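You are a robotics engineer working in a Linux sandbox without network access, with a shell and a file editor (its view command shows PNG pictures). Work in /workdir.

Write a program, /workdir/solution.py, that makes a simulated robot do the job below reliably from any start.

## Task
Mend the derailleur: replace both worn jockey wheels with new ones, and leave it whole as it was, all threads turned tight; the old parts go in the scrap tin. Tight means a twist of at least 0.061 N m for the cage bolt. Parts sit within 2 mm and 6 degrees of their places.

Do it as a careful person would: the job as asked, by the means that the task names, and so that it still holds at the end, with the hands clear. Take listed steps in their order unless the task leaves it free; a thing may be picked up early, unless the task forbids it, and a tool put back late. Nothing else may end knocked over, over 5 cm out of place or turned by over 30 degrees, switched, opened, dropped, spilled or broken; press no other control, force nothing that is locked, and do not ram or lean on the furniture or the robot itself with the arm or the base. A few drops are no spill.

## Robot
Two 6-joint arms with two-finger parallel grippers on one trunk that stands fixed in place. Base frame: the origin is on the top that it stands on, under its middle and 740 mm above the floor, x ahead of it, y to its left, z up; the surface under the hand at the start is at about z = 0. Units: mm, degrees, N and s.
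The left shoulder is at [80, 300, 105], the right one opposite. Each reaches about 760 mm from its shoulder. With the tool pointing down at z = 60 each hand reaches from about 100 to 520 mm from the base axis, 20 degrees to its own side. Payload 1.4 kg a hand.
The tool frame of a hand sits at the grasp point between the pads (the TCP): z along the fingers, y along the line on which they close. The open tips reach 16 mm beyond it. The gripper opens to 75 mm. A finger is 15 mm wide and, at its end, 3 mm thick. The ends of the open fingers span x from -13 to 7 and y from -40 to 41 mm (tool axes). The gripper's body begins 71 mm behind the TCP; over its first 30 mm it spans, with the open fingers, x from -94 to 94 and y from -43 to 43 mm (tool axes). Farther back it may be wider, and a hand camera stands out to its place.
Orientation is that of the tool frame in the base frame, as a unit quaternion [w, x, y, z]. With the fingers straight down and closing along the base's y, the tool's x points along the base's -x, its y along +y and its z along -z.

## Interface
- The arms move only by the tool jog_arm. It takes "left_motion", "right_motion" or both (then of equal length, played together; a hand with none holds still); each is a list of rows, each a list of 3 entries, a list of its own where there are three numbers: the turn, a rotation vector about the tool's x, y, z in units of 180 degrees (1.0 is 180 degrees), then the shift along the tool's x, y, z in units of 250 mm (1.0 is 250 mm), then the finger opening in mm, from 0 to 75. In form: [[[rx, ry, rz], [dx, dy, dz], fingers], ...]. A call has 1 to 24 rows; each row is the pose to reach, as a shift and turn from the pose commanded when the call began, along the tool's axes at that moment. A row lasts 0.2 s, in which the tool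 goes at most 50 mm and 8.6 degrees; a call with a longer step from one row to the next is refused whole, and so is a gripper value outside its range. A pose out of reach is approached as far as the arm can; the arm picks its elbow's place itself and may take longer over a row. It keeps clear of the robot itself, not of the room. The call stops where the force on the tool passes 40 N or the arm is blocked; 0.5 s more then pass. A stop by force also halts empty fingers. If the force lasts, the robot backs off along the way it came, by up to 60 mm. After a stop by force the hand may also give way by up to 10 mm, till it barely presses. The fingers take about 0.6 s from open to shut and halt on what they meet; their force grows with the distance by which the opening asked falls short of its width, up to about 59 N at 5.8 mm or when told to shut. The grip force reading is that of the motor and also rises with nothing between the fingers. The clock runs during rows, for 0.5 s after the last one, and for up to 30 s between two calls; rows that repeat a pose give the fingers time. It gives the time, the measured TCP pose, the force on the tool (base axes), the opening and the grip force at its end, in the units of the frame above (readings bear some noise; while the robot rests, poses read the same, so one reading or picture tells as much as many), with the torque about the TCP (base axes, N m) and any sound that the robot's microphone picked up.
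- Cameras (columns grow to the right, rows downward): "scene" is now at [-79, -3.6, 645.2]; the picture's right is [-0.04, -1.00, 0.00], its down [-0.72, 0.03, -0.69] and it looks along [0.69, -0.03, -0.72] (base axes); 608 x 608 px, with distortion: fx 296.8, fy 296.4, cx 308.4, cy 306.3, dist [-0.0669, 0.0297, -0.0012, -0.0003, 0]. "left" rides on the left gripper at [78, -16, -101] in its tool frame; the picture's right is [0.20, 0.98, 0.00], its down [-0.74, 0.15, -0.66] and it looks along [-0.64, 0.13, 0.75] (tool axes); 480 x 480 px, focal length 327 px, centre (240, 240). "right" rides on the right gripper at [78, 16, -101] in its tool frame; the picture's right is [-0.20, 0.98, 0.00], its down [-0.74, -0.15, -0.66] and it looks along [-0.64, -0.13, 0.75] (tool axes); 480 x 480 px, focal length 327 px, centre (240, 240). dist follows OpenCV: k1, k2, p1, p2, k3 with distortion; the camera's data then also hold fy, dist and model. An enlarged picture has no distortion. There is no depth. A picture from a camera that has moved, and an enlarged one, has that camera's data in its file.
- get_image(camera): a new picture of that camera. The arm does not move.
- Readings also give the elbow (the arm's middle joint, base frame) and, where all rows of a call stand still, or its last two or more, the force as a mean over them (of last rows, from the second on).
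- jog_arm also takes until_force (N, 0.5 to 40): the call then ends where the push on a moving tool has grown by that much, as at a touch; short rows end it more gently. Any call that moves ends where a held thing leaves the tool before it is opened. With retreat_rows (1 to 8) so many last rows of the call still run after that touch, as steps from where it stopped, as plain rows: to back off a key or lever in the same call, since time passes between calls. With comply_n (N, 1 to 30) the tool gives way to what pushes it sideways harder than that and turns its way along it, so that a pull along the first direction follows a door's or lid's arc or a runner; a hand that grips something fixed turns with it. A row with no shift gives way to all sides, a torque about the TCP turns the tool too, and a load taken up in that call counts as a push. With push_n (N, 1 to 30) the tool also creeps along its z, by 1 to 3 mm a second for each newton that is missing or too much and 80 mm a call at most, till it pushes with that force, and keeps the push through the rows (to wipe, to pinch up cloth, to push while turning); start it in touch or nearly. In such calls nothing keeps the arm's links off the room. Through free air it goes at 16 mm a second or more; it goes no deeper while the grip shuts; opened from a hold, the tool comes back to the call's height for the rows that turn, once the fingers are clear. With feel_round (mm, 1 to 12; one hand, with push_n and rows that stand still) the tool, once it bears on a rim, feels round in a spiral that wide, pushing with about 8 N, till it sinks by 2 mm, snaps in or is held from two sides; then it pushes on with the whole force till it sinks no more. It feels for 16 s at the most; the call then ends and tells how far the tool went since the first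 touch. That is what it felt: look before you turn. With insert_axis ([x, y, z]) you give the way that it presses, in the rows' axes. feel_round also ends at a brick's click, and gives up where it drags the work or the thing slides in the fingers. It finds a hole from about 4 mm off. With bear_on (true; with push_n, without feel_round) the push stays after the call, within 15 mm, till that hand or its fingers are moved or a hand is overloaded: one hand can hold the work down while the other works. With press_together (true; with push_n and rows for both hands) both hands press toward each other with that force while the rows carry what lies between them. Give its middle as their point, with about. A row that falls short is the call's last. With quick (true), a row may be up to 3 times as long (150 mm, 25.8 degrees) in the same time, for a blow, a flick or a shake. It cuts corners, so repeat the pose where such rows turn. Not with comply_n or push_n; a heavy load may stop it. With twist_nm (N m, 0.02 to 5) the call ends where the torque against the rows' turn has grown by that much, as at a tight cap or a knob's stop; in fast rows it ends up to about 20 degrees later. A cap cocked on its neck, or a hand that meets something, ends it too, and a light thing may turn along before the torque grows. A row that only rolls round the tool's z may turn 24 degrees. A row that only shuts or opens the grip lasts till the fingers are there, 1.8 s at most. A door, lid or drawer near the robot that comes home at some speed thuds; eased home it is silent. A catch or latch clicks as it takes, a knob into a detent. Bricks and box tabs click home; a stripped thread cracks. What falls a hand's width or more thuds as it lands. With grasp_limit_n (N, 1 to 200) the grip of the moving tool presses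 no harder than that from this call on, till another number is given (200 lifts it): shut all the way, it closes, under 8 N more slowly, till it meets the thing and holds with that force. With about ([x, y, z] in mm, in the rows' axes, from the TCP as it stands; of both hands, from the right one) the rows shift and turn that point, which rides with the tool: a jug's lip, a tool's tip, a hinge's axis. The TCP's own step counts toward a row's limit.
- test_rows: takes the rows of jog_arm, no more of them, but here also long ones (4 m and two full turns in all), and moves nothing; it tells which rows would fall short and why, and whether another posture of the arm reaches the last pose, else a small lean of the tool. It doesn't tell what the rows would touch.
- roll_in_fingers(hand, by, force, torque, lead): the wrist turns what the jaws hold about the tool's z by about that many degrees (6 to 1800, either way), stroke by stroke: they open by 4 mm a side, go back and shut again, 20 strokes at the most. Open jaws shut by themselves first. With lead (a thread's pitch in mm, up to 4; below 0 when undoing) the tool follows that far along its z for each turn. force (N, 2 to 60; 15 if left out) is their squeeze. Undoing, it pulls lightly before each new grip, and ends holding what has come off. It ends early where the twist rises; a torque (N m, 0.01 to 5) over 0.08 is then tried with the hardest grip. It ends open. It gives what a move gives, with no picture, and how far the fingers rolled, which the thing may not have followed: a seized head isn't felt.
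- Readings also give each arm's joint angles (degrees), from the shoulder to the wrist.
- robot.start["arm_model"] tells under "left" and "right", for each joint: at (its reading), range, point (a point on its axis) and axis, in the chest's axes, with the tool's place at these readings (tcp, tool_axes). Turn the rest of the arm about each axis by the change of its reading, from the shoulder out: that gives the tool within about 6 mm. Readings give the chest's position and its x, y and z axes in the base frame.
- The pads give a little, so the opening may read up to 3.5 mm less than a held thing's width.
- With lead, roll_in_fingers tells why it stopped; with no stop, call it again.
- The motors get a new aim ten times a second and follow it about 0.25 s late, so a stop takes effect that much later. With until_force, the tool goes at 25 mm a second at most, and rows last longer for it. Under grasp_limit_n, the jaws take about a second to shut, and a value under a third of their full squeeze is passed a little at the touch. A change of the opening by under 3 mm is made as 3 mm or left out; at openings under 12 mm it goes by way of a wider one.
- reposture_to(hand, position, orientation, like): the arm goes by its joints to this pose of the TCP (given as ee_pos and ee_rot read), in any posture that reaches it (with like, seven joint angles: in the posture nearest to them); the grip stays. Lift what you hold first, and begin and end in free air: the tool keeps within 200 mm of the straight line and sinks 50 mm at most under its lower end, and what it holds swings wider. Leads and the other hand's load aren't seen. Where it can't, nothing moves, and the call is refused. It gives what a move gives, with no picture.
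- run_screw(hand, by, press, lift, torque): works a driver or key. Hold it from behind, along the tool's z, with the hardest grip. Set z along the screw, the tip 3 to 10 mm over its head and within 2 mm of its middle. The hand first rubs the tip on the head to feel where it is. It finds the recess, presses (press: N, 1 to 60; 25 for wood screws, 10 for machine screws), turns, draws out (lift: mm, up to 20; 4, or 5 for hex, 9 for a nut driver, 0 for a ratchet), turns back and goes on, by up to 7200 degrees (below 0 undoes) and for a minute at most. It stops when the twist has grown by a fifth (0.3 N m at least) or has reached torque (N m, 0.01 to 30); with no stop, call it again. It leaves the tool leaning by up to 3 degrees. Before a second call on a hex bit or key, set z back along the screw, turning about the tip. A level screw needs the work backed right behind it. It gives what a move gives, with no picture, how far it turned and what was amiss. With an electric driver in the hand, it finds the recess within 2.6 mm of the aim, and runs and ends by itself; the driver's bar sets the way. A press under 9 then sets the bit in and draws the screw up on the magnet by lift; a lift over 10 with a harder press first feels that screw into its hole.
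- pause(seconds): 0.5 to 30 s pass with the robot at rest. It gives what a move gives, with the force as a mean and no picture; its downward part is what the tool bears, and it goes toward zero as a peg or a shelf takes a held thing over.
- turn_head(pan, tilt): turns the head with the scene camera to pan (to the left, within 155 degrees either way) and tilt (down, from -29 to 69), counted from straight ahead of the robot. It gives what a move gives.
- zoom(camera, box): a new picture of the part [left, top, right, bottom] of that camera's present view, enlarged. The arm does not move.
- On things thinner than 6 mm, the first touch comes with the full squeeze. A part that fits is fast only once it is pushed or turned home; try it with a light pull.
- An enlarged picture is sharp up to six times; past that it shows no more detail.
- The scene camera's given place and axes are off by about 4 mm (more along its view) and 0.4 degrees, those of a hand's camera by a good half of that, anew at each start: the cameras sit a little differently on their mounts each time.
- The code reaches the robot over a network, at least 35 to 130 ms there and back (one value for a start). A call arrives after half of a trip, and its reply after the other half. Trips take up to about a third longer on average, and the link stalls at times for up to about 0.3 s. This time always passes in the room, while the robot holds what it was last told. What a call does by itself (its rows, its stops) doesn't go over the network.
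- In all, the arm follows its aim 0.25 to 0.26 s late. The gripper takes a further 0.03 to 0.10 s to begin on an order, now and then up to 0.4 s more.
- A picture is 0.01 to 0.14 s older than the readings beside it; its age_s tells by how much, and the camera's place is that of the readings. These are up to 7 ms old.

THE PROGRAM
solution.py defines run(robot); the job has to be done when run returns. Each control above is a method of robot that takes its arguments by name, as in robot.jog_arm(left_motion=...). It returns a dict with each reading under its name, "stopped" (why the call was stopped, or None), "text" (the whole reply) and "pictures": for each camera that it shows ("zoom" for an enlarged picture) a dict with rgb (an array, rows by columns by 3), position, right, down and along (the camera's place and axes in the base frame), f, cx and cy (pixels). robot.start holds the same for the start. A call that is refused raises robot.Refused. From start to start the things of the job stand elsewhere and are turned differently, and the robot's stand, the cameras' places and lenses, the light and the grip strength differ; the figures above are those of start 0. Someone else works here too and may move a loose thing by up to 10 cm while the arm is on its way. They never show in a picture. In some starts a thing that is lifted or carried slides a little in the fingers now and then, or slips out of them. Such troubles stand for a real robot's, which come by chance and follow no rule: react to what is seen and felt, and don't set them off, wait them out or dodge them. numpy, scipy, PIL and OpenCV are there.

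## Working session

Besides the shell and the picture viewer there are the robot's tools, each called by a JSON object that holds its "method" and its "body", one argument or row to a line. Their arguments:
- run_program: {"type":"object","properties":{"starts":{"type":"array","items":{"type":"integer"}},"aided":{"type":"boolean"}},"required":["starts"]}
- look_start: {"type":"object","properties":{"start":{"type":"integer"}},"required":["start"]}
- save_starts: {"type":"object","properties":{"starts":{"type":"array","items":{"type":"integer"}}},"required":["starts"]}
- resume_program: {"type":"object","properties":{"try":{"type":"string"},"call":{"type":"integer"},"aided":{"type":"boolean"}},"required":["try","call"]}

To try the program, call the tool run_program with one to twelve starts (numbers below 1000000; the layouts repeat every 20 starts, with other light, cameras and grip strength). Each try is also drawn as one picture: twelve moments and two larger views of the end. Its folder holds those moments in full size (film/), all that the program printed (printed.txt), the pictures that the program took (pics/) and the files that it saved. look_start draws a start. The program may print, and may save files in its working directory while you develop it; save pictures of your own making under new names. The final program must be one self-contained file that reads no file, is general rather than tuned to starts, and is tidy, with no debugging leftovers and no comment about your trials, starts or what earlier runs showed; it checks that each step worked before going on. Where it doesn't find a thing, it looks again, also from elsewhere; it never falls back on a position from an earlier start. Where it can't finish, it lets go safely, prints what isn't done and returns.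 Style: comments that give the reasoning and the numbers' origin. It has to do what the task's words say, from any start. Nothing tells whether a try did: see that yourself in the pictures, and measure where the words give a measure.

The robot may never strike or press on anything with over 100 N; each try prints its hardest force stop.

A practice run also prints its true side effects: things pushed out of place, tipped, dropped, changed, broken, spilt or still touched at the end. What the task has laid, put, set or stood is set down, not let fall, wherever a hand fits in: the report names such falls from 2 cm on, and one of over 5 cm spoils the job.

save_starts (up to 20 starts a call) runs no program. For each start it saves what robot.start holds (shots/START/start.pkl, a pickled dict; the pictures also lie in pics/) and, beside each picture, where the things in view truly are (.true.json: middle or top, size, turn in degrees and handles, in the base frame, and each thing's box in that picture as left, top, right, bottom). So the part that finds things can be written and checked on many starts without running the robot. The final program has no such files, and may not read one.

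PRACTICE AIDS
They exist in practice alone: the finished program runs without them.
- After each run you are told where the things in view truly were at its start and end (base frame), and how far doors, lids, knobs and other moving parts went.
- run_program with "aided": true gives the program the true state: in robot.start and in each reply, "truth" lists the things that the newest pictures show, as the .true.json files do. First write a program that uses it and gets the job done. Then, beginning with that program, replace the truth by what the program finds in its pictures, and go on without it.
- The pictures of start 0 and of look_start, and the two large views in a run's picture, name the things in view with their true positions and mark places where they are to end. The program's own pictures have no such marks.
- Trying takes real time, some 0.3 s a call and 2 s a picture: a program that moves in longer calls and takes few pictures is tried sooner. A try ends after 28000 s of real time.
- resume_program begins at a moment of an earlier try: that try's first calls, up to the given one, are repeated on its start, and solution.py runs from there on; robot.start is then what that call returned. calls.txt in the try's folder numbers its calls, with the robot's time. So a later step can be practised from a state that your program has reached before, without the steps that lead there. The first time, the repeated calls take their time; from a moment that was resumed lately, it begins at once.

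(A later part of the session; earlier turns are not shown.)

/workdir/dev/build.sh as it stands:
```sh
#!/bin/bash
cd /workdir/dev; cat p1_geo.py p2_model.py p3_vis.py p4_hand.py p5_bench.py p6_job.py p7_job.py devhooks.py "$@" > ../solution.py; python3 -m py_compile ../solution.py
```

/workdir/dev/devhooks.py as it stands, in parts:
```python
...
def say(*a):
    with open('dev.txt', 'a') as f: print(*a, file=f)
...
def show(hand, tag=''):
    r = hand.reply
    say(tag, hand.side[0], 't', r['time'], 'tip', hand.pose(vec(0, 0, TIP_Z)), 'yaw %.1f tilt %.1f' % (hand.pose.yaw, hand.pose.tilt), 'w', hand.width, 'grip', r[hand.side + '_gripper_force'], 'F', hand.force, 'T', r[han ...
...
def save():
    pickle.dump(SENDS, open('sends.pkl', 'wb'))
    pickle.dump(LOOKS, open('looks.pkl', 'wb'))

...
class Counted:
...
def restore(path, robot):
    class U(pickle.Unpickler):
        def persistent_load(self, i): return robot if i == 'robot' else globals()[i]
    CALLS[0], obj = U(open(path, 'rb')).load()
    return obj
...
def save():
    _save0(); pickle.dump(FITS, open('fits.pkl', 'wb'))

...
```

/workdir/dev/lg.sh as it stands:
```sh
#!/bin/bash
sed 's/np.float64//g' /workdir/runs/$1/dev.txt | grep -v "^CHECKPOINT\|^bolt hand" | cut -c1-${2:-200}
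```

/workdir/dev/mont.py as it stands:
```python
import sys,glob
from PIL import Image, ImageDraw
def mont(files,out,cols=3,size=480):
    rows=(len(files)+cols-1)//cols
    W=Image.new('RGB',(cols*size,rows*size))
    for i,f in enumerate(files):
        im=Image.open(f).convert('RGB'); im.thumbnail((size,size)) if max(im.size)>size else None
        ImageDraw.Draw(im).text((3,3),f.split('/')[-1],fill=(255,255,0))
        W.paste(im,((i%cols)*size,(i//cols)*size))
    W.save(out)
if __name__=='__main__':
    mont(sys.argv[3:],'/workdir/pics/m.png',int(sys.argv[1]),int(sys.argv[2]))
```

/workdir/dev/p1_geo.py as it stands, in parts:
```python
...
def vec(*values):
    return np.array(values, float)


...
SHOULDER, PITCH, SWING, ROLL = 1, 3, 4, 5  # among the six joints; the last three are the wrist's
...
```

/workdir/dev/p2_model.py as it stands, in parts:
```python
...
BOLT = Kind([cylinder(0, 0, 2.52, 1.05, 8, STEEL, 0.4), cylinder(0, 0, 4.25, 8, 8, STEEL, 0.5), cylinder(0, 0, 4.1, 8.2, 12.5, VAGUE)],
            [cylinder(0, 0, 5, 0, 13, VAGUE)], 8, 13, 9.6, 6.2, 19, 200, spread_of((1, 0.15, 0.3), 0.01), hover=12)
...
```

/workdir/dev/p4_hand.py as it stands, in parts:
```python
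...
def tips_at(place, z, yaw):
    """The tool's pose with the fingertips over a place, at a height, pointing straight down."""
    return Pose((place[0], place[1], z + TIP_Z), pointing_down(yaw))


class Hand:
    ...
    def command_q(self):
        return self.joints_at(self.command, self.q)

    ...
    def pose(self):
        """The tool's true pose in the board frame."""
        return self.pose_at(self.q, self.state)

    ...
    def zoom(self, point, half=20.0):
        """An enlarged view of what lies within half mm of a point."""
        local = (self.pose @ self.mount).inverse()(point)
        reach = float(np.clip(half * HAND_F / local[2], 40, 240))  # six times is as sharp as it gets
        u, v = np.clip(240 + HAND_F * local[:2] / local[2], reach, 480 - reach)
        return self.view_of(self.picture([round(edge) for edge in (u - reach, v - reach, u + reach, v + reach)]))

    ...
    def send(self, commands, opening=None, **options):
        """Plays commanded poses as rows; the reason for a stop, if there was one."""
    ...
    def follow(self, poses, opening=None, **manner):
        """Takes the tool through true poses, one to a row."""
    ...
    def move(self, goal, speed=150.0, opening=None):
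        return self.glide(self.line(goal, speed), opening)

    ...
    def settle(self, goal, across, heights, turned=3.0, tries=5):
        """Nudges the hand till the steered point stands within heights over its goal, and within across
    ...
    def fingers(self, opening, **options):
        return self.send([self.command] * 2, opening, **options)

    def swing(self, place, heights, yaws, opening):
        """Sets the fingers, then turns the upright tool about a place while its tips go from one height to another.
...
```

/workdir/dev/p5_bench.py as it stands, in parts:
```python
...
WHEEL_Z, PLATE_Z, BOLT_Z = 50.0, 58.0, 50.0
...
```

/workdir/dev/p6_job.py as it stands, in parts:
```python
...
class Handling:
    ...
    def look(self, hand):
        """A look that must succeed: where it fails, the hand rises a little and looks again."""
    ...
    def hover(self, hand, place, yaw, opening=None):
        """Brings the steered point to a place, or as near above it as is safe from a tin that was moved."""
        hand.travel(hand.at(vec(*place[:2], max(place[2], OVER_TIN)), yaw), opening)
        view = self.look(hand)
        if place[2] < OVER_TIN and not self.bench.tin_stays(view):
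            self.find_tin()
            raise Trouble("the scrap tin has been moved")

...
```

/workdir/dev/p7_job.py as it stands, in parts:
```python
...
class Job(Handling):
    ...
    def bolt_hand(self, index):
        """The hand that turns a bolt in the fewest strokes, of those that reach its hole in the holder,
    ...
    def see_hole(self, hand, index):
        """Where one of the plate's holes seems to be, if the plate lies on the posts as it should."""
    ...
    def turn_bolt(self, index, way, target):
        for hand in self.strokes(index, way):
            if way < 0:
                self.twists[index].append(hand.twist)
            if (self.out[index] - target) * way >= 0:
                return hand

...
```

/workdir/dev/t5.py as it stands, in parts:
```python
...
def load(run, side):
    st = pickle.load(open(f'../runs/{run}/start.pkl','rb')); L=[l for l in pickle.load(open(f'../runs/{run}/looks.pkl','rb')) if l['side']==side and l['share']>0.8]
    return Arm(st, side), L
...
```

```bash
cd /workdir; cat runs/007_start0/calls.txt | head -80; cat runs/007_start0/printed.txt | cut -c1-400 | head -60
```

```text
1 1.8 s jog_arm
2 4.0 s jog_arm
3 4.1 s get_image
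4 6.1 s jog_arm
5 6.2 s get_image
6 7.4 s jog_arm
7 8.4 s jog_arm
8 9.4 s jog_arm
9 10.4 s jog_arm
10 11.4 s jog_arm
11 12.4 s jog_arm
12 13.4 s jog_arm
13 14.4 s jog_arm
14 14.5 s get_image
15 15.9 s jog_arm
16 16.0 s get_image
17 17.2 s jog_arm
18 18.2 s jog_arm
19 19.2 s jog_arm
20 20.2 s jog_arm
21 21.2 s jog_arm
22 22.2 s jog_arm
23 23.2 s jog_arm
24 24.1 s jog_arm
25 25.5 s jog_arm
26 26.5 s jog_arm
27 27.5 s jog_arm
28 28.5 s jog_arm
29 29.5 s jog_arm
30 30.5 s jog_arm
31 31.5 s jog_arm
32 32.6 s jog_arm
33 33.6 s jog_arm
34 33.7 s get_image
35 34.0 s zoom
36 35.4 s jog_arm
37 35.5 s get_image
38 35.8 s zoom
39 37.2 s jog_arm
40 113.9 s roll_in_fingers
41 114.0 s get_image
42 114.3 s zoom
43 114.4 s get_image
44 156.7 s roll_in_fingers
45 156.8 s get_image
46 157.1 s zoom
47 157.2 s get_image
48 230.1 s roll_in_fingers
49 230.2 s get_image
50 230.5 s zoom
51 230.6 s get_image
52 235.1 s roll_in_fingers
53 235.1 s get_image
54 235.4 s zoom
55 235.5 s get_image
```

```bash
cd /workdir; ls runs/007_start0; cat runs/007_start0/dev.txt | cut -c1-500 | tail -30; tail -30 runs/007_start0/solution.py
```

```text
calls.txt
dev.txt
film
film.png
look000.jpg
look001.jpg
look002.jpg
look003.jpg
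look004.jpg
look005.jpg
look006.jpg
look007.jpg
look008.jpg
look009.jpg
looks.pkl
pics
printed.txt
solution.py
    settle [ 0.14  0.93 -0.21] qerr [-0.06  0.26 -0.32  0.49  0.04 -0.23] sag [ 0.35 -0.37  1.45 -1.75  1.07  0.18]
    settle [-0.27 -2.76  0.67] qerr [ 0.24  0.08 -0.02 -0.45 -0.1   0.4 ] sag [ 0.52 -0.31  1.44 -2.06  1.    0.46]
    settle [ 0.32  2.37 -0.32] qerr [-0.08  0.   -0.01  0.41  0.29 -0.26] sag [ 0.46 -0.31  1.43 -1.77  1.21  0.27]
    settle [ 1.29 -1.55 -0.1 ] qerr [ 0.26 -0.12  0.12 -0.12 -0.08  0.46] sag [ 0.65 -0.4   1.52 -1.86  1.15  0.6 ]
    settle [-0.2   1.08 -0.66] qerr [-0.13  0.02 -0.15  0.3   0.02 -0.19] sag [ 0.55 -0.38  1.41 -1.65  1.16  0.46]
    settle [-1.07 -1.42 -0.05] qerr [ 0.13  0.08 -0.17 -0.2   0.1  -0.04] sag [ 0.65 -0.34  1.32 -1.79  1.21  0.43]
  look 4 right t 33.6 fit 170 0.92 tip [-38.91 -36.46  58.24] surprise [ 0.92 -1.33 -0.32] yaw 40.2 tilt 0.7 state [ -1.27   0.61   0.75   1.79   0.11  -1.57 -11.76   1.91]
 right t 33.6 tip [-38.91 -36.46  58.24] yaw 40.2 tilt 0.7 w 19.5 grip 0.1 F [-0.6 -2.1  0.7] T [0.06, -0.01, -0.01]  
shut right t 35.4 tip [-39.04 -35.95  58.11] yaw 40.4 tilt 0.5 w 7.0 grip 59.5 F [-2.4 -2.7 -0.2] T [0.05, -0.03, -0.04]  
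  look 5 right t 35.4 fit 188 0.88 tip [-39.14 -35.85  58.27] surprise [-0.11  0.22  0.17] yaw 40.6 tilt 0.5 state [ -1.25   0.6    0.73   1.81   0.11  -1.6  -11.69   1.8 ]
open right t 37.2 tip [-38.89 -35.47  58.37] yaw 40.6 tilt 0.7 w 17.2 grip 0.0 F [-1.4 -0.6 -0.3] T [-0.03, 0.04, 0.06]  
rolled right t 113.9 tip [-44.23 -34.44  60.87] yaw 169.7 tilt 2.0 w 74.9 grip 0.0 F [ 0.1 -1.1  0.6] T [0.06, 0.04, 0.01]  fingers rolled: -103.0 | strokes: 5
  look 6 right t 113.9 fit 210 0.88 tip [-43.51 -36.59  59.58] surprise [ 0.13 -1.64 -1.77] yaw 169.8 tilt 1.8 state [ -1.3    0.66   0.98   1.89  -0.22  -1.69 -13.57   2.58]
   truth silver cage plate [295.0, -54.0, 56.0] -90.0 0
   truth cage bolt [295.0, -18.0, 57.0] -90.0 0
   truth cage bolt [295.0, -90.0, 57.0] 9.0 0
rolled right t 156.7 tip [-41.64 -34.19  58.76] yaw 143.3 tilt 1.9 w 7.0 grip 47.2 F [2.5 2.8 1.8] T [0.02, -0.01, -0.03] the arm has no room for the strokes fingers rolled: -9.0 | strokes: 3 | stopped: the arm has no room for the strokes
  look 7 right t 156.7 fit 278 0.9 tip [-41.1  -34.97  58.83] surprise [ 0.23 -0.3  -0.22] yaw 143.3 tilt 1.8 state [ -1.44   0.68   1.01   1.89  -0.23  -1.81 -13.39   2.29]
   truth silver cage plate [295.0, -54.0, 56.0] -90.0 0
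   truth cage bolt [295.0, -18.0, 57.0] -90.0 0
   truth cage bolt [295.0, -90.0, 57.0] 16.0 0
rolled right t 230.1 tip [-36.01 -37.26  59.27] yaw 162.8 tilt 2.0 w 74.5 grip 0.1 F [-0.9 -1.   1.1] T [-0.08, 0.03, -0.04]  fingers rolled: -3.0 | strokes: 3
  look 8 right t 230.1 fit 257 0.96 tip [-35.36 -37.99  59.77] surprise [ 0.27 -0.22  0.37] yaw 162.7 tilt 1.7 state [ -1.53   0.66   0.93   1.92  -0.34  -1.77 -13.4    2.6 ]
   truth silver cage plate [295.0, -54.0, 56.0] -90.0 0
   truth cage bolt [294.0, -90.0, 57.0] 18.0 0
rolled right t 235.1 tip [-26.34 -37.36  57.92] yaw 162.8 tilt 3.6 w 0.0 grip 23.1 F [1.8 0.5 1.2] T [0.0, -0.08, -0.02] the jaws are shut, and hold nothing fingers rolled: 0.0 | strokes: 0 | stopped: the jaws are shut, and hold nothing
  look 9 right t 235.1 fit 283 0.9 tip [-24.33 -37.82  58.43] surprise [ 1.53 -0.3   0.19] yaw 162.8 tilt 3.7 state [ -1.74   0.74   0.87   1.76  -0.04  -1.89 -12.78   2.18]
   truth silver cage plate [294.0, -54.0, 56.0] -91.0 0
   truth cage bolt [294.0, -18.0, 57.0] -90.0 0
   truth cage bolt [294.0, -90.0, 57.0] 18.0 0
        for i in (0, 1):
            self.things['worn', i] = (WORN, Pose((*POSTS[i], 50))); self.things['new', i] = (NEW, Pose((*PEGS[i], 25))); self.things['bolt', i] = (BOLT, Pose((*POSTS[i], 57)))
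    def landmarks(self, hand):
        return FIXTURES + DERAILLEUR + [s for m, p in self.things.values() for s in placed(m, p)], DRIVER
def tip_at(x, y, z, yaw): return Pose((x, y, z + TIP_Z), pointing_down(yaw))
def zoom_at(H, point, half=40):
    v = H.view_of(dict(rgb=np.zeros((480,480,3),np.uint8), f=327.4, cx=240, cy=240)); u = v.project(np.array([point]))[0]
    u = np.clip(u, half, 480 - half)
    return H.picture([int(u[0] - half), int(u[1] - half), int(u[0] + half), int(u[1] + half)])
def start_hand(robot, bench, side):
    H = Hand(robot, side, bench)
    fit = find_mount(robot.start['pictures'][side], side, H.width); H.mount = fit.pose
    say('mount', fit.agreeing, fit.share, H.mount.p - nominal_mount(side).p)
    return H
def run(robot):
    global VERBOSE; VERBOSE = 2
    try:
        bench = Bench(robot); H = start_hand(robot, bench, 'right')
        H.move(Pose(bench.board.inverse()(vec(280, -290, 135)), pointing_down(0)))
        H.move(tip_at(-45, -50, 105, 45)); H.look()
        g = tip_at(-40, -36, 80, 40); H.move(g, opening=20); H.look(); H.settle(g); H.look()
        g = tip_at(-40, -36, 67, 40); H.move(g, 40); H.settle(g); H.look(); H.settle(g)
        g = tip_at(-40, -36, 59, 40); H.move(g, 20); H.settle(g); H.look(); show(H)
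        zoom_at(H, (-40, -36, 60))
        H.fingers(0); show(H, 'shut'); H.look(); zoom_at(H, (-40, -36, 60))
        H.fingers(17); show(H, 'open')
        for k in range(4):
            r = robot.roll_in_fingers(hand='right', by=-360, force=40, lead=-0.8); H.read(r); H.forget_command(); show(H, 'rolled')
            H.look(); zoom_at(H, (-40, -36, 60)); truth(robot, 'bolt', 'plate', cam='right')
    finally: save()
```

```bash
cd /workdir/dev; cat > e19.py <<'EOF'
def run(robot):
    robot = Counted(robot)
    try:
        job = restore('/workdir/runs/029_start12/ck_14.pkl', robot)
        hand = job.turn_bolt(0, -1, 230); hand2, low, high = job.bolt_hand(0); place = job.bench.posts[0]
        def yaw():
            r = robot.zoom(camera='right', box=[180, 240, 300, 360])
            return [(o['centre'][2], o['yaw']) for o in r.get('truth', []) if 'bolt' in o['name'] and o['centre'][1] < -120]
        for stroke in range(4):
            hand.swing(place, (60, 60), (low, high), BOLT.opening); hand.look()
            hand.settle(tips_at(place, 60, high), 1.5, (-0.9, 0.9), 8)
            hand.fingers(0); say('stroke', stroke, hand.place, hand.twist, hand.width, yaw())
            ys = np.linspace(high, low, 10)
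            for a, b in zip(ys[:-1], ys[1:]):
                hand.follow([tips_at(place, 60, y) for y in np.linspace(a, b, 4)[1:]], 0, rest=False); t0 = hand.twist
                ts = []
                for k in range(2):
                    hand.send([hand.command] * 3); ts.append(hand.twist)
                say('  yaw %.0f' % hand.pose.yaw, t0, ts, 'roll lag %.2f' % (hand.command_q()[ROLL] - hand.q[ROLL]), hand.width, yaw())
    finally: save()
EOF
./build.sh e19.py
```

```text
(no output)
```

{"method": "resume_program", "body": {
  "try": "029_start12",
  "call": 590,
  "aided": true
}}

```text
start 12: the program ran to its end; ended at 1331 s after 179 calls; force stops 1, the hardest at 40 N; side effects: mech bolt is still touched; picture: runs/030_start12/film.png
truly, at the start (base frame, mm): red jockey wheel middle [265.0, 40.0, 25.0], turned -90.0 degrees; red jockey wheel middle [265.0, 125.0, 25.0], turned -90.0 degrees; silver cage plate middle [295.0, -105.0, 56.0], turned -90.0 degrees; worn jockey wheel middle [295.0, -69.0, 50.0], turned -90.0 degrees; worn jockey wheel middle [295.0, -141.0, 50.0], turned -90.0 degrees; scrap tin top [380.0, -320.0, 13.0], turned -90.0 degrees; scrap tin middle [380.0, -320.0, 22.0], turned -90.0 degrees; yellow hex driver middle [420.0, -215.0, 71.0], turned -90.0 degrees; derailleur job board middle [335.0, -105.0, 25.0], turned -90.0 degrees; long-cage derailleur middle [349.0, -80.0, 32.0], turned -90.0 degrees; derailleur leaflet middle [591.0, -75.0, 133.0], turned -88.0 degrees
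truly, at the end (base frame, mm): red jockey wheel middle [294.0, -140.0, 50.0], turned -67.0 degrees; red jockey wheel middle [296.0, -68.0, 50.0], turned -55.0 degrees; silver cage plate middle [295.0, -104.0, 56.0], turned -91.0 degrees; cage bolt middle [295.0, -68.0, 57.0], turned 79.0 degrees; cage bolt middle [294.0, -140.0, 57.0], turned -133.0 degrees; worn jockey wheel middle [405.0, -323.0, 17.0], turned -150.0 degrees; worn jockey wheel middle [353.0, -317.0, 17.0], turned -177.0 degrees; scrap tin top [380.0, -320.0, 13.0], turned -90.0 degrees; derailleur job board middle [335.0, -105.0, 25.0], turned -90.0 degrees; long-cage derailleur middle [349.0, -80.0, 32.0], turned -91.0 degrees; yellow hex driver middle [420.0, -215.0, 71.0], turned -90.0 degrees; scrap tin middle [380.0, -320.0, 22.0], turned -90.0 degrees; derailleur leaflet middle [591.0, -75.0, 133.0], turned -88.0 degrees
```

```bash
cd /workdir; dev/lg.sh 030_start12 170
```

```text
  fit 0 hole 0 31 0.78 [-40.48   0.95  58.  ] yaw -0.8 tilt 0.0 moved [-0.85  1.2   0.  ] [-0.  0. -0.]
stroke 0 940 r t 1134.6 tip [-37.81 -40.03  60.38] yaw -57.9 tilt 1.1 w 6.9 grip 54.1 F [ 2.4 -0.7  0.7] T [-0.1, 0.03, 0.03]  stops so far: 1, the hardest at 40 N
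  fit 1 hole 0 21 0.68 [-40.59   0.81  58.  ] yaw -0.8 tilt 0.0 moved [-0.95  1.07 -0.  ] [ 0. -0. -0.]
stroke 0 760 r t 1144.5 tip [-39.77 -36.74  61.27] yaw -57.7 tilt 0.3 w 6.6 grip 53.8 F [2.7 0.  1.2] T [0.0, -0.02, 0.01]  stops so far: 1, the hardest at 40 N
stroke 0 580 r t 1152.7 tip [-39.73 -37.45  60.2 ] yaw -57.7 tilt 0.6 w 6.6 grip 53.8 F [2.6 0.4 1. ] T [-0.04, 0.01, 0.08]  stops so far: 1, the hardest at 40 N
stroke 0 400 r t 1160.8 tip [-40.05 -37.4   60.39] yaw -57.7 tilt 0.5 w 6.6 grip 54.1 F [2.3 1.8 1.1] T [-0.02, 0.01, 0.05]  stops so far: 1, the hardest at 40 N
stroke 0 [-40.89 -34.82  59.33] 0.0 6.6 [(57.0, 89.0)]
  yaw 103 0.05 [0.05, 0.05] roll lag 0.64 6.6 [(58.0, 68.0)]
  yaw 83 0.06 [0.06, 0.05] roll lag 0.62 6.6 [(57.0, 48.0)]
  yaw 63 0.02 [0.01, 0.05] roll lag 0.57 6.6 [(57.0, 29.0)]
  yaw 43 0.03 [0.02, 0.06] roll lag 0.48 6.6 [(57.0, 8.0)]
  yaw 23 0.05 [0.05, 0.04] roll lag 0.47 6.6 [(57.0, -12.0)]
  yaw 3 0.04 [0.09, 0.05] roll lag 0.42 6.6 [(57.0, -31.0)]
  yaw -17 -0.02 [0.0, 0.08] roll lag 0.64 6.6 [(57.0, -51.0)]
  yaw -37 0.08 [0.09, 0.07] roll lag 0.79 6.6 [(57.0, -71.0)]
  yaw -57 0.11 [0.12, 0.12] roll lag 1.16 6.6 [(57.0, -89.0)]
stroke 1 [-40.27 -35.83  59.54] 0.0 6.6 [(57.0, -89.0)]
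  yaw 103 0.11 [0.12, 0.09] roll lag 0.95 6.6 [(57.0, -98.0)]
  yaw 83 0.26 [0.14, 0.13] roll lag 1.22 6.9 [(57.0, -105.0)]
  yaw 63 0.1 [0.13, 0.06] roll lag 1.08 6.9 [(57.0, -105.0)]
  yaw 43 0.13 [0.1, 0.1] roll lag 1.18 6.0 [(57.0, -106.0)]
  yaw 23 0.26 [0.19, 0.14] roll lag 1.21 6.3 [(57.0, -120.0)]
  yaw 4 0.15 [0.14, 0.17] roll lag 1.34 6.9 [(57.0, -122.0)]
  yaw -17 0.07 [0.04, 0.02] roll lag 0.60 6.6 [(57.0, -122.0)]
  yaw -37 0.21 [0.2, 0.13] roll lag 1.29 6.3 [(57.0, -123.0)]
  yaw -56 0.19 [0.14, 0.15] roll lag 1.62 6.9 [(57.0, -124.0)]
stroke 2 [-40.94 -35.43  60.16] 0.04 6.9 [(57.0, -124.0)]
  yaw 103 0.12 [0.09, 0.07] roll lag 0.83 6.9 [(57.0, -125.0)]
  yaw 83 0.19 [0.18, 0.16] roll lag 1.16 6.0 [(57.0, -125.0)]
  yaw 64 0.2 [0.18, 0.15] roll lag 1.49 6.9 [(57.0, -127.0)]
  yaw 43 0.07 [0.09, 0.09] roll lag 0.91 6.9 [(57.0, -127.0)]
  yaw 23 0.12 [0.14, 0.14] roll lag 0.96 6.0 [(57.0, -127.0)]
  yaw 4 0.22 [0.16, 0.15] roll lag 1.38 6.6 [(57.0, -128.0)]
  yaw -17 0.08 [0.12, 0.08] roll lag 0.66 6.9 [(57.0, -129.0)]
  yaw -37 0.08 [0.08, 0.08] roll lag 0.69 6.0 [(57.0, -129.0)]
  yaw -56 0.21 [0.17, 0.2] roll lag 1.45 6.6 [(57.0, -130.0)]
stroke 3 [-40.84 -35.23  59.44] 0.04 6.9 [(57.0, -130.0)]
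  yaw 103 0.15 [0.09, 0.07] roll lag 0.54 6.9 [(57.0, -131.0)]
  yaw 83 0.13 [0.13, 0.09] roll lag 0.97 6.6 [(57.0, -131.0)]
  yaw 63 0.16 [0.17, 0.17] roll lag 1.21 6.9 [(57.0, -132.0)]
  yaw 43 0.1 [0.11, 0.13] roll lag 1.10 7.2 [(57.0, -132.0)]
  yaw 23 0.13 [0.11, 0.11] roll lag 0.81 6.6 [(57.0, -132.0)]
  yaw 4 0.22 [0.16, 0.16] roll lag 1.58 6.9 [(57.0, -133.0)]
  yaw -17 0.14 [0.13, 0.13] roll lag 1.22 7.2 [(57.0, -133.0)]
  yaw -37 0.12 [0.1, 0.1] roll lag 1.14 6.6 [(57.0, -133.0)]
  yaw -56 0.19 [0.15, 0.15] roll lag 1.67 6.9 [(57.0, -133.0)]
```

```bash
cd /workdir/dev; cat > e20.py <<'EOF'
def run(robot):
    robot = Counted(robot)
    try:
        job = restore('/workdir/runs/029_start12/ck_14.pkl', robot)
        hand, low, high = job.bolt_hand(0); place = job.bench.posts[0]
        def yaw():
            r = robot.zoom(camera='right', box=[180, 240, 300, 360])
            return [(o['centre'][2], o['yaw']) for o in r.get('truth', []) if 'bolt' in o['name'] and o['centre'][1] < -120]
        job.hover(hand, vec(*place, PLATE_Z + 15), high, BOLT.opening)
        place = job.see_hole(hand, 0)[:2]
        hand.move(tips_at(place, 61, high), 30)
        send0 = hand.send
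        for stroke in range(10):
            hand.settle(tips_at(place, 60.5, high), 1.5, (-0.9, 0.9), 8)
            hand.send = lambda c, o=None, **k: send0(c, o, twist_nm=0.08, **k)
            try: hand.swing(place, (60.5, 60.5), (high, low), 0)
            except Trouble as e: say(e)
            hand.send = send0
            show(hand, 'stroke %d' % stroke); say(hand.reply['stopped'], yaw())
            hand.swing(place, (60.5, 60.5), (hand.pose.yaw, high), BOLT.opening)
            if stroke % 3 == 0: hand.look(); place = job.see_hole(hand, 0)[:2]
    finally: save()
EOF
./build.sh e20.py
```

```text
(no output)
```

{"method": "resume_program", "body": {
  "try": "029_start12",
  "call": 590,
  "aided": true
}}

```text
start 12: the program ran to its end; ended at 1220 s after 55 calls; force stops 0; side effects: none; picture: runs/031_start12/film.png
truly, at the start (base frame, mm): red jockey wheel middle [265.0, 40.0, 25.0], turned -90.0 degrees; red jockey wheel middle [265.0, 125.0, 25.0], turned -90.0 degrees; silver cage plate middle [295.0, -105.0, 56.0], turned -90.0 degrees; worn jockey wheel middle [295.0, -69.0, 50.0], turned -90.0 degrees; worn jockey wheel middle [295.0, -141.0, 50.0], turned -90.0 degrees; scrap tin top [380.0, -320.0, 13.0], turned -90.0 degrees; scrap tin middle [380.0, -320.0, 22.0], turned -90.0 degrees; yellow hex driver middle [420.0, -215.0, 71.0], turned -90.0 degrees; derailleur job board middle [335.0, -105.0, 25.0], turned -90.0 degrees; long-cage derailleur middle [349.0, -80.0, 32.0], turned -90.0 degrees; derailleur leaflet middle [591.0, -75.0, 133.0], turned -88.0 degrees
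truly, at the end (base frame, mm): red jockey wheel middle [296.0, -141.0, 50.0], turned -65.0 degrees; red jockey wheel middle [295.0, -70.0, 50.0], turned -53.0 degrees; silver cage plate middle [295.0, -105.0, 56.0], turned -90.0 degrees; cage bolt middle [295.0, -141.0, 57.0], turned -101.0 degrees; worn jockey wheel middle [405.0, -323.0, 17.0], turned -150.0 degrees; worn jockey wheel middle [353.0, -317.0, 17.0], turned -177.0 degrees; scrap tin top [380.0, -320.0, 13.0], turned -90.0 degrees; derailleur job board middle [335.0, -105.0, 25.0], turned -90.0 degrees; long-cage derailleur middle [348.0, -80.0, 32.0], turned -89.0 degrees; scrap tin middle [380.0, -320.0, 22.0], turned -90.0 degrees; derailleur leaflet middle [591.0, -75.0, 133.0], turned -88.0 degrees
```

```bash
cd /workdir; dev/lg.sh 031_start12 330
```

```text
  fit 0 hole 0 27 0.75 [-40.46   1.18  58.  ] yaw -0.8 tilt 0.0 moved [-0.82  1.44  0.  ] [-0.  0.  0.]
stroke 0 r t 1136.3 tip [-38.47 -38.68  60.03] yaw -57.6 tilt 0.9 w 6.9 grip 53.6 F [2.6 1.1 1.6] T [-0.11, 0.02, 0.06]  stops so far: 1, the hardest at 40 N
None [(58.0, -90.0)]
  look 1 right t 1140.7 fit 255 0.87 tip [-43.29 -33.19  59.61] surprise [-1.46  2.04 -0.03] yaw 123.1 tilt 0.4 chi 21
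  fit 1 hole 0 27 0.79 [-40.46  -0.03  58.  ] yaw -0.8 tilt 0.0 moved [-0.83  0.22  0.  ] [-0.  0. -0.]
stroke 1 r t 1148.8 tip [-39.47 -36.5   60.51] yaw -57.6 tilt 0.1 w 6.9 grip 54.1 F [2.4 1.3 0.5] T [-0.08, 0.06, 0.03]  stops so far: 1, the hardest at 40 N
None [(58.0, 89.0)]
stroke 2 r t 1159.0 tip [-39.04 -37.73  60.71] yaw -57.9 tilt 0.2 w 6.6 grip 54.0 F [1.7 0.5 2. ] T [-0.04, 0.0, 0.03]  stops so far: 1, the hardest at 40 N
None [(58.0, -91.0)]
stroke 3 r t 1169.7 tip [-39.66 -37.53  59.93] yaw -57.5 tilt 0.1 w 6.6 grip 54.5 F [ 0.8  0.8 -0.5] T [-0.03, -0.01, 0.05]  stops so far: 1, the hardest at 40 N
None [(57.0, 89.0)]
  fit 2 hole 0 19 0.66 [-40.12  -0.26  58.  ] yaw -0.8 tilt 0.0 moved [-0.48 -0.    0.  ] [0. 0. 0.]
the right hand was stopped in a stroke (stopped in row 15 (right hand): the torque grew by the amount asked; the commanded pose is now the measured one)
stroke 4 r t 1183.3 tip [-40.89 -36.08  61.28] yaw -56.4 tilt 0.6 w 6.0 grip 54.2 F [-0.2 -0.4 -1.1] T [0.03, 0.05, 0.0] stopped in row 15 (right hand): the torque grew by the amount asked; the commanded pose is now the measured one stops so far: 1, the hardest at 40 N | stopped in row 15 (right hand): the torque grew by the amo
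stopped in row 15 (right hand): the torque grew by the amount asked; the commanded pose is now the measured one [(57.0, -87.0)]
the right hand was stopped in a stroke (stopped in row 4 (right hand): the torque grew by the amount asked; the commanded pose is now the measured one)
stroke 5 r t 1189.4 tip [-40.51 -35.13  59.57] yaw 112.5 tilt 0.5 w 6.6 grip 54.2 F [2.9 1.8 1.6] T [0.01, 0.1, -0.07] stopped in row 4 (right hand): the torque grew by the amount asked; the commanded pose is now the measured one stops so far: 1, the hardest at 40 N | stopped in row 4 (right hand): the torque grew by the amount 
stopped in row 4 (right hand): the torque grew by the amount asked; the commanded pose is now the measured one [(57.0, -94.0)]
the right hand was stopped in a stroke (stopped in row 3 (right hand): the torque grew by the amount asked; the commanded pose is now the measured one)
stroke 6 r t 1194.6 tip [-40.63 -35.44  60.17] yaw 119.3 tilt 0.3 w 6.6 grip 53.9 F [0.1 1.2 0.2] T [-0.03, 0.02, -0.09] stopped in row 3 (right hand): the torque grew by the amount asked; the commanded pose is now the measured one stops so far: 1, the hardest at 40 N | stopped in row 3 (right hand): the torque grew by the amoun
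stopped in row 3 (right hand): the torque grew by the amount asked; the commanded pose is now the measured one [(57.0, -94.0)]
  fit 3 hole 0 17 0.57 [-39.77  -0.05  58.  ] yaw -0.8 tilt 0.0 moved [-0.14  0.2  -0.  ] [ 0. -0.  0.]
the right hand was stopped in a stroke (stopped in row 4 (right hand): the torque grew by the amount asked; the commanded pose is now the measured one)
stroke 7 r t 1200.5 tip [-39.38 -35.22  61.14] yaw 109.8 tilt 0.3 w 6.0 grip 53.6 F [2.  2.5 1.4] T [-0.03, 0.01, -0.09] stopped in row 4 (right hand): the torque grew by the amount asked; the commanded pose is now the measured one stops so far: 1, the hardest at 40 N | stopped in row 4 (right hand): the torque grew by the amoun
stopped in row 4 (right hand): the torque grew by the amount asked; the commanded pose is now the measured one [(57.0, -101.0)]
the right hand was stopped in a stroke (stopped in row 4 (right hand): the torque grew by the amount asked; the commanded pose is now the measured one)
stroke 8 r t 1208.6 tip [-39.77 -35.47  59.68] yaw 112.3 tilt 0.3 w 6.6 grip 54.3 F [2.2 2.7 1. ] T [0.02, -0.08, -0.08] stopped in row 4 (right hand): the torque grew by the amount asked; the commanded pose is now the measured one stops so far: 1, the hardest at 40 N | stopped in row 4 (right hand): the torque grew by the amoun
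stopped in row 4 (right hand): the torque grew by the amount asked; the commanded pose is now the measured one [(57.0, -101.0)]
the right hand was stopped in a stroke (stopped in row 4 (right hand): the torque grew by the amount asked; the commanded pose is now the measured one)
stroke 9 r t 1217.4 tip [-40.17 -34.95  59.87] yaw 111.6 tilt 0.3 w 6.6 grip 53.9 F [ 0.   1.2 -0.3] T [-0.03, -0.01, -0.07] stopped in row 4 (right hand): the torque grew by the amount asked; the commanded pose is now the measured one stops so far: 1, the hardest at 40 N | stopped in row 4 (right hand): the torque grew by the a
stopped in row 4 (right hand): the torque grew by the amount asked; the commanded pose is now the measured one [(57.0, -101.0)]
  fit 4 hole 0 23 0.66 [-39.59  -1.45  58.  ] yaw -0.8 tilt 0.0 moved [ 0.04 -1.19 -0.  ] [0. 0. 0.]
```

```bash
cd /workdir; dev/lg.sh 029_start6 200 | grep -v "^stroke\|hole [01]" | sed -n '1,90p'
```

```text
STEP 0 finding the board [0, 0]
mount right 81 0.88 [ 0.25 -0.46  2.68]
mount left 80 0.87 [-0.25 -0.62 -2.09]
  fit 0 board 662 0.82 [328.89  47.72   1.01] yaw 0.4 tilt 0.7 moved [0. 0. 0.] [0. 0. 0.]
  fit 1 board 656 0.82 [328.81  47.82   1.09] yaw 0.4 tilt 0.7 moved [0. 0. 0.] [0. 0. 0.]
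  fit 2 tin 97 0.78 [  48.58 -213.58    9.02] yaw 1.0 tilt 0.0 moved [0. 0. 0.] [0. 0. 0.]
STEP 1 making room at the holder [13, 32.1]
STEP 2 easing the right cage bolt [13, 32.1]
STEP 3 taking out the left cage bolt [52, 124.9]
holds left cage bolt [ 0.76  0.   24.14] l t 277.9 tip [-39.83  36.38  64.02] yaw 46.3 tilt 0.2 w 6.8 grip 52.0 F [ 1.6 -1.5  1. ] T [0.01, 0.02, -0.05]  
lift test 0.0
choose left cage bolt [0.64] left [ -95. -101.   19.] (None, (-64.08877281346359))
  fit 13 tin from hand 8 0.42 [  48.52 -213.55    9.  ] yaw 1.2 tilt 0.0 moved [-0.06  0.03 -0.  ] [-0.    0.    0.18]
  fit 14 held left cage bolt 20 1.0 [-96.15 -99.89  36.78] yaw -110.4 tilt 0.2 moved [0.15 0.33 0.17] [-0.  0.  0.]
   hop left cage bolt [0. 0.] [ 0.18  0.65 -3.11] F 2 t 307
  home left cage bolt [-1.22 -0.78  5.09]
   hop left cage bolt [0. 0.] [-0.43 -0.23 -3.04] F 2 t 316
  home left cage bolt [-0.69 -1.17  4.95]
   hop left cage bolt [0. 0.] [-0.39  0.78 -3.17] F 2 t 323
  home left cage bolt [-0.84 -0.24  5.07]
  fit 15 held left cage bolt 19 1.0 [ -97.16 -101.43   40.52] yaw -110.6 tilt 0.1 moved [-0.82  1.03 -0.22] [ 0. -0.  0.]
   hop left cage bolt [0.7 0. ] [ 0.09 -0.35 -1.92] F 1 t 338
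   hop left cage bolt [0.22 0.67] [-0.3   1.29 -1.41] F -1 t 346
   hop left cage bolt [-0.57  0.41] [-0.98  0.37 -1.27] F 3 t 354
   hop left cage bolt [-0.57 -0.41] [-1.3   0.75 -1.15] F -0 t 362
   hop left cage bolt [ 0.22 -0.67] [-0.38 -0.41 -1.28] F 1 t 370
  fit 16 held left cage bolt 19 1.0 [ -97.   -101.89   37.2 ] yaw -110.6 tilt 0.2 moved [ 0.04 -0.1   0.01] [ 0. -0. -0.]
   hop left cage bolt [0. 0.] [ 0.18  0.02 -2.51] F 1 t 382
  home left cage bolt [-0.37 -0.91 -0.  ]
DONE left cage bolt [ -95.37 -101.91   19.  ] t 387.8 calls 190 [([239.0, -57.0, 26.0], 145.0, 0), ([294.0, 10.0, 60.0], 98.0, 0)]
STEP 4 taking out the right cage bolt [190, 387.8]
holds right cage bolt [ 0.64  0.   23.37] l t 467.5 tip [-39.58 -36.24  63.26] yaw 38.0 tilt 0.4 w 7.1 grip 52.0 F [-0.4 -0.7 -0.3] T [0.09, -0.02, 0.04]  
lift test 0.6
choose right cage bolt [0.64] left [ -95. -129.   19.] (None, (-65.75673004458832))
  fit 22 tin from hand 47 0.81 [  43.52 -214.16    8.91] yaw 0.0 tilt 0.0 moved [-5.06 -0.58 -0.09] [-0.    0.   -1.02]
  fit 23 held right cage bolt 21 1.0 [ -95.26 -129.16   36.7 ] yaw -103.7 tilt 0.2 moved [ 0.2  -0.08  0.11] [0. 0. 0.]
   hop right cage bolt [0. 0.] [ 0.72  0.7  -4.47] F 2 t 494
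  home right cage bolt [-0.08 -0.3  -1.2 ]
DONE right cage bolt [ -95.08 -129.3    19.  ] t 499.7 calls 248 [([239.0, -57.0, 26.0], 145.0, 0), ([239.0, -84.0, 26.0], 171.0, 0)]
STEP 5 taking off the cage plate [248, 499.7]
choose cage plate [  inf  0.95 11.19   inf] right [ -84. -215.   24.] (90.0, 90.0)
choose cage plate [  inf  0.95 11.19   inf] right [ -84. -215.   24.] (90.0, 90.0)
  fit 24 cage plate 160 0.74 [-40.54  -0.61  57.89] yaw -0.4 tilt 0.4 moved [-0.54 -0.61 -0.11] [ 0.3   0.18 -0.41]
  fit 25 cage plate 95 0.83 [-40.17  -0.44  58.  ] yaw -0.1 tilt 0.7 moved [0.37 0.17 0.11] [ 0.35 -0.08  0.35]
holds cage plate [-1.65 -0.06  9.69] r t 526.9 tip [-40.19  -2.12  52.7 ] yaw 89.5 tilt 0.6 w 15.2 grip 35.7 F [-0.9 -2.  -0.1] T [0.01, -0.01, -0.04]  
  fit 26 tin from hand 62 0.97 [  44.3  -216.2     8.98] yaw 0.1 tilt 0.0 moved [-4.28 -2.62 -0.02] [ 0.01 -0.01 -0.97]
  fit 27 held cage plate 83 0.72 [ -83.   -213.72   46.59] yaw 0.2 tilt 0.8 moved [ 0.03  0.17 -0.39] [0.12 0.02 0.05]
  fit 28 cage plate 114 0.59 [ -85.85 -214.73   23.99] yaw -0.2 tilt 0.8 moved [-2.11 -0.01 -0.01] [-0.77  0.1  -0.19]
DONE cage plate [ -85.85 -214.73   23.99] t 547.2 calls 277 [([250.0, -170.0, 22.0], -90.0, 0)]
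STEP 6 scrapping the right worn wheel [277, 547.2]
choose right worn wheel [ 0.67  0.77 15.8  17.11] right [  18.3  -216.23   17.  ] ((83.16132076584518), (-5.965077649812372))
choose right worn wheel [ 0.67  0.77 15.8  17.11] right [  18.3  -216.23   17.  ] ((83.16132076584518), (-5.965077649812372))
holds right worn wheel [-4.84  0.32 10.41] r t 576.0 tip [-40.45 -41.23  45.46] yaw 84.1 tilt 0.7 w 48.0 grip 35.3 F [ 0.5  0.2 -1.4] T [-0.06, 0.04, 0.11]  
  look 40 right t 588.0 fit 12 0.26 tip [  17.44 -206.83   51.35] surprise [2.84 8.48 7.34] yaw -6.0 tilt 0.6 chi -65
  look 41 right t 590.7 fit 18 0.31 tip [  19.58 -206.06   65.45] surprise [4.65 9.06 8.66] yaw -6.0 tilt 0.5 chi -64
  look 42 right t 593.3 fit 13 0.23 tip [   3.47 -211.97   60.64] surprise [-11.44   2.4   -9.07] yaw -5.9 tilt 0.6 chi -79
TROUBLE the right hand lost sight of the board [299, 595.8]
choose right worn wheel [0.47 0.57] right [  18.3  -216.23   17.  ] (None, (-5.965077649812372))
choose right worn wheel [0.47 0.57] right [  18.3  -216.23   17.  ] (None, (-5.965077649812372))
  look 43 right t 600.3 fit 14 0.31 tip [  14.05 -206.21   47.32] surprise [ 1.83 10.84  5.63] yaw -6.1 tilt 0.7 chi -35
  look 44 right t 602.6 fit 18 0.33 tip [  15.67 -205.63   59.27] surprise [ 2.95 11.61  7.21] yaw -6.2 tilt 0.6 chi -38
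  look 45 right t 605.1 fit 17 0.26 tip [  15.51 -205.83   71.66] surprise [ 4.24 11.83  8.1 ] yaw -6.2 tilt 0.5 chi -39
TROUBLE the right hand lost sight of the board [307, 607.7]
choose right worn wheel [0.47 0.57] right [  18.3  -216.23   17.  ] (None, (-5.965077649812372))
choose right worn wheel [0.47 0.57] right [  18.3  -216.23   17.  ] (None, (-5.965077649812372))
  look 46 right t 612.0 fit 16 0.34 tip [  17.24 -205.36   48.98] surprise [ 2.1  11.12  5.81] yaw -6.2 tilt 0.5 chi -24
  look 47 right t 614.3 fit 15 0.27 tip [  18.91 -204.62   64.08] surprise [ 3.85 12.2   7.83] yaw -6.3 tilt 0.4 chi -30
  look 48 right t 616.8 fit 19 0.26 tip [  20.18 -204.25   78.71] surprise [ 5.56 12.94  9.3 ] yaw -6.4 tilt 0.5 chi -37
TROUBLE the right hand lost sight of the board [315, 619.3]
choose right worn wheel [0.47 0.57] right [  18.3  -216.23   17.  ] (None, (-5.965077649812372))
choose right worn wheel [0.47 0.57] right [  18.3  -216.23   17.  ] (None, (-5.965077649812372))
  look 49 right t 623.6 fit 16 0.34 tip [  15.43 -205.51   48.83] surprise [ 2.4  11.31  6.17] yaw -6.1 tilt 0.6 chi -19
  look 50 right t 625.9 fit 18 0.34 tip [  18.81 -203.06   56.52] surprise [ 5.56 13.75  2.64] yaw -6.2 tilt 0.5 chi -33
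  look 51 right t 628.4 fit 19 0.29 tip [  17.99 -204.6    71.43] surprise [ 4.72 12.91  7.58] yaw -6.2 tilt 0.6 chi -25
TROUBLE the right hand lost sight of the board [323, 630.8]
choose right worn wheel [0.33 0.4  0.27 0.23 0.63 0.23] right [-105.    0.   13.] (None, (84.21413074619238))
  look 52 right t 641.0 fit 66 0.19 tip [-32.7  -45.9  118.46] surprise [-7.57  6.45  3.13] yaw 85.2 tilt 19.5 chi -9
```

```bash
cd /workdir/runs/029_start6; sed -n '277,300p' calls.txt; python3 - <<'EOF'
import pickle, numpy as np
np.set_printoptions(precision=2, suppress=True, linewidth=200)
S=pickle.load(open('sends.pkl','rb'))
for s in S:
    if 547<s['t']<592: print(s['side'], s['t'], len(s['cs']), 'q1-c', s['q1']-s['cs'][-1], 'w', s['w'], 'F', s['F'], 'T', s['T'], s['stopped'])
L=pickle.load(open('looks.pkl','rb'))
import cv2
for i,l in enumerate(L):
    if 547<l['t']<592: print(i, l['t'], l['n'], l['share'], l['p']); cv2.imwrite('/workdir/pics/l%d.png'%i, cv2.imdecode(l['rgb'],-1)[...,::-1])
EOF
```

```text
277 548.1 s get_image
278 558.5 s jog_arm
279 562.1 s jog_arm
280 564.0 s jog_arm
281 564.1 s get_image
282 566.1 s jog_arm
283 567.6 s jog_arm
284 570.0 s jog_arm
285 571.5 s jog_arm
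286 573.1 s jog_arm
287 574.6 s jog_arm
288 576.0 s jog_arm
289 576.2 s get_image
290 578.8 s jog_arm
291 580.8 s jog_arm
292 585.8 s jog_arm
293 588.0 s jog_arm
294 588.4 s get_image
295 590.7 s jog_arm
296 590.9 s get_image
297 593.3 s jog_arm
298 593.5 s get_image
299 595.8 s jog_arm
300 597.3 s jog_arm
right 547.2 7 q1-c [-0.01  0.05  0.38 -0.35  0.23  0.2 ] w 26.0 F [ 0.4 -0.4 -0.6] T [0.05, 0.02, 0.04] None
right 558.5 8 q1-c [-0.03 -0.23  0.16 -0.05  0.05 -0.26] w 26.0 F [-0.6 -0.6 -1.4] T [-0.01, -0.01, -0.01] None
right 562.1 14 q1-c [ 0.03 -0.17  0.31 -0.52 -0.04 -0.13] w 62.0 F [4.7 6.  1.4] T [-0.08, 0.1, 0.08] None
right 564.0 6 q1-c [-0.08  0.22 -0.17  0.28 -0.03  0.02] w 62.0 F [ 1.1  1.6 -1.2] T [-0.01, 0.02, 0.01] None
right 566.1 6 q1-c [ 0.16  0.31 -0.92  0.91 -0.04 -0.05] w 62.0 F [-3.  -4.1 -0.9] T [0.01, 0.01, 0.01] None
right 567.6 4 q1-c [ 0.16 -0.23  0.19 -0.19 -0.02  0.  ] w 62.0 F [1.5 1.8 0.2] T [0.01, 0.02, 0.02] None
right 570.0 8 q1-c [ 0.11  0.35 -0.21  0.1   0.13 -0.11] w 62.0 F [3.4 4.7 0.5] T [0.0, 0.07, -0.01] None
right 571.5 4 q1-c [ 0.05  0.17  0.2  -0.14  0.11  0.05] w 62.0 F [3.  3.1 0.6] T [0.02, 0.04, 0.02] None
right 573.1 4 q1-c [-0.23  0.08  0.41 -0.23 -0.11 -0.32] w 62.0 F [3.4 5.2 0.8] T [0.01, 0.07, 0.02] None
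right 574.6 4 q1-c [ 0.04  0.33 -0.3   0.07  0.18 -0.13] w 62.0 F [ 0.7  0.9 -0.1] T [-0.05, 0.0, 0.01] None
right 576.0 2 q1-c [ 0.04  0.29 -0.13  0.77  0.22 -0.76] w 48.0 F [ 0.5  0.2 -1.4] T [-0.06, 0.04, 0.11] None
right 578.8 9 q1-c [ 0.09  0.85  1.63 -1.73  0.1  -0.03] w 48.0 F [-4.4 -8.  -7.5] T [-0.01, -0.14, 0.01] None
right 580.8 7 q1-c [-0.09  2.31  2.07 -2.44 -0.69 -0.25] w 47.7 F [ -2.7  -6.3 -12.2] T [-0.01, 0.08, 0.04] None
right 585.8 20 q1-c [ 0.19 -0.7  -0.5   0.56 -0.48 -0.41] w 45.9 F [1.8 0.9 0.6] T [0.0, 0.05, 0.06] None
right 588.0 8 q1-c [-0.12 -0.04 -0.38 -0.02 -0.18 -0.  ] w 45.9 F [ 0.6 -0.4  0.8] T [0.0, 0.03, 0.02] None
right 590.7 7 q1-c [-0.17  0.34 -0.62  0.38 -0.09 -0.15] w 45.9 F [2.8 1.3 1.3] T [0.0, 0.06, -0.03] None
37 547.2 95 0.6375838926174496 [-102.19 -294.34  144.42]
38 564.0 167 0.8743455497382199 [ -67.31 -111.98  174.87]
39 576.0 146 0.8390804597701149 [ -63.48 -115.87  159.42]
40 588.0 12 0.2553191489361702 [ -61.13 -187.38  163.33]
41 590.7 18 0.3050847457627119 [ -60.15 -186.91  176.66]
```

```bash
cd /workdir; python3 dev/mont.py 2 600 pics/l38.png pics/l39.png pics/l40.png runs/029_start6/look052.jpg
```

```text
(no output)
```

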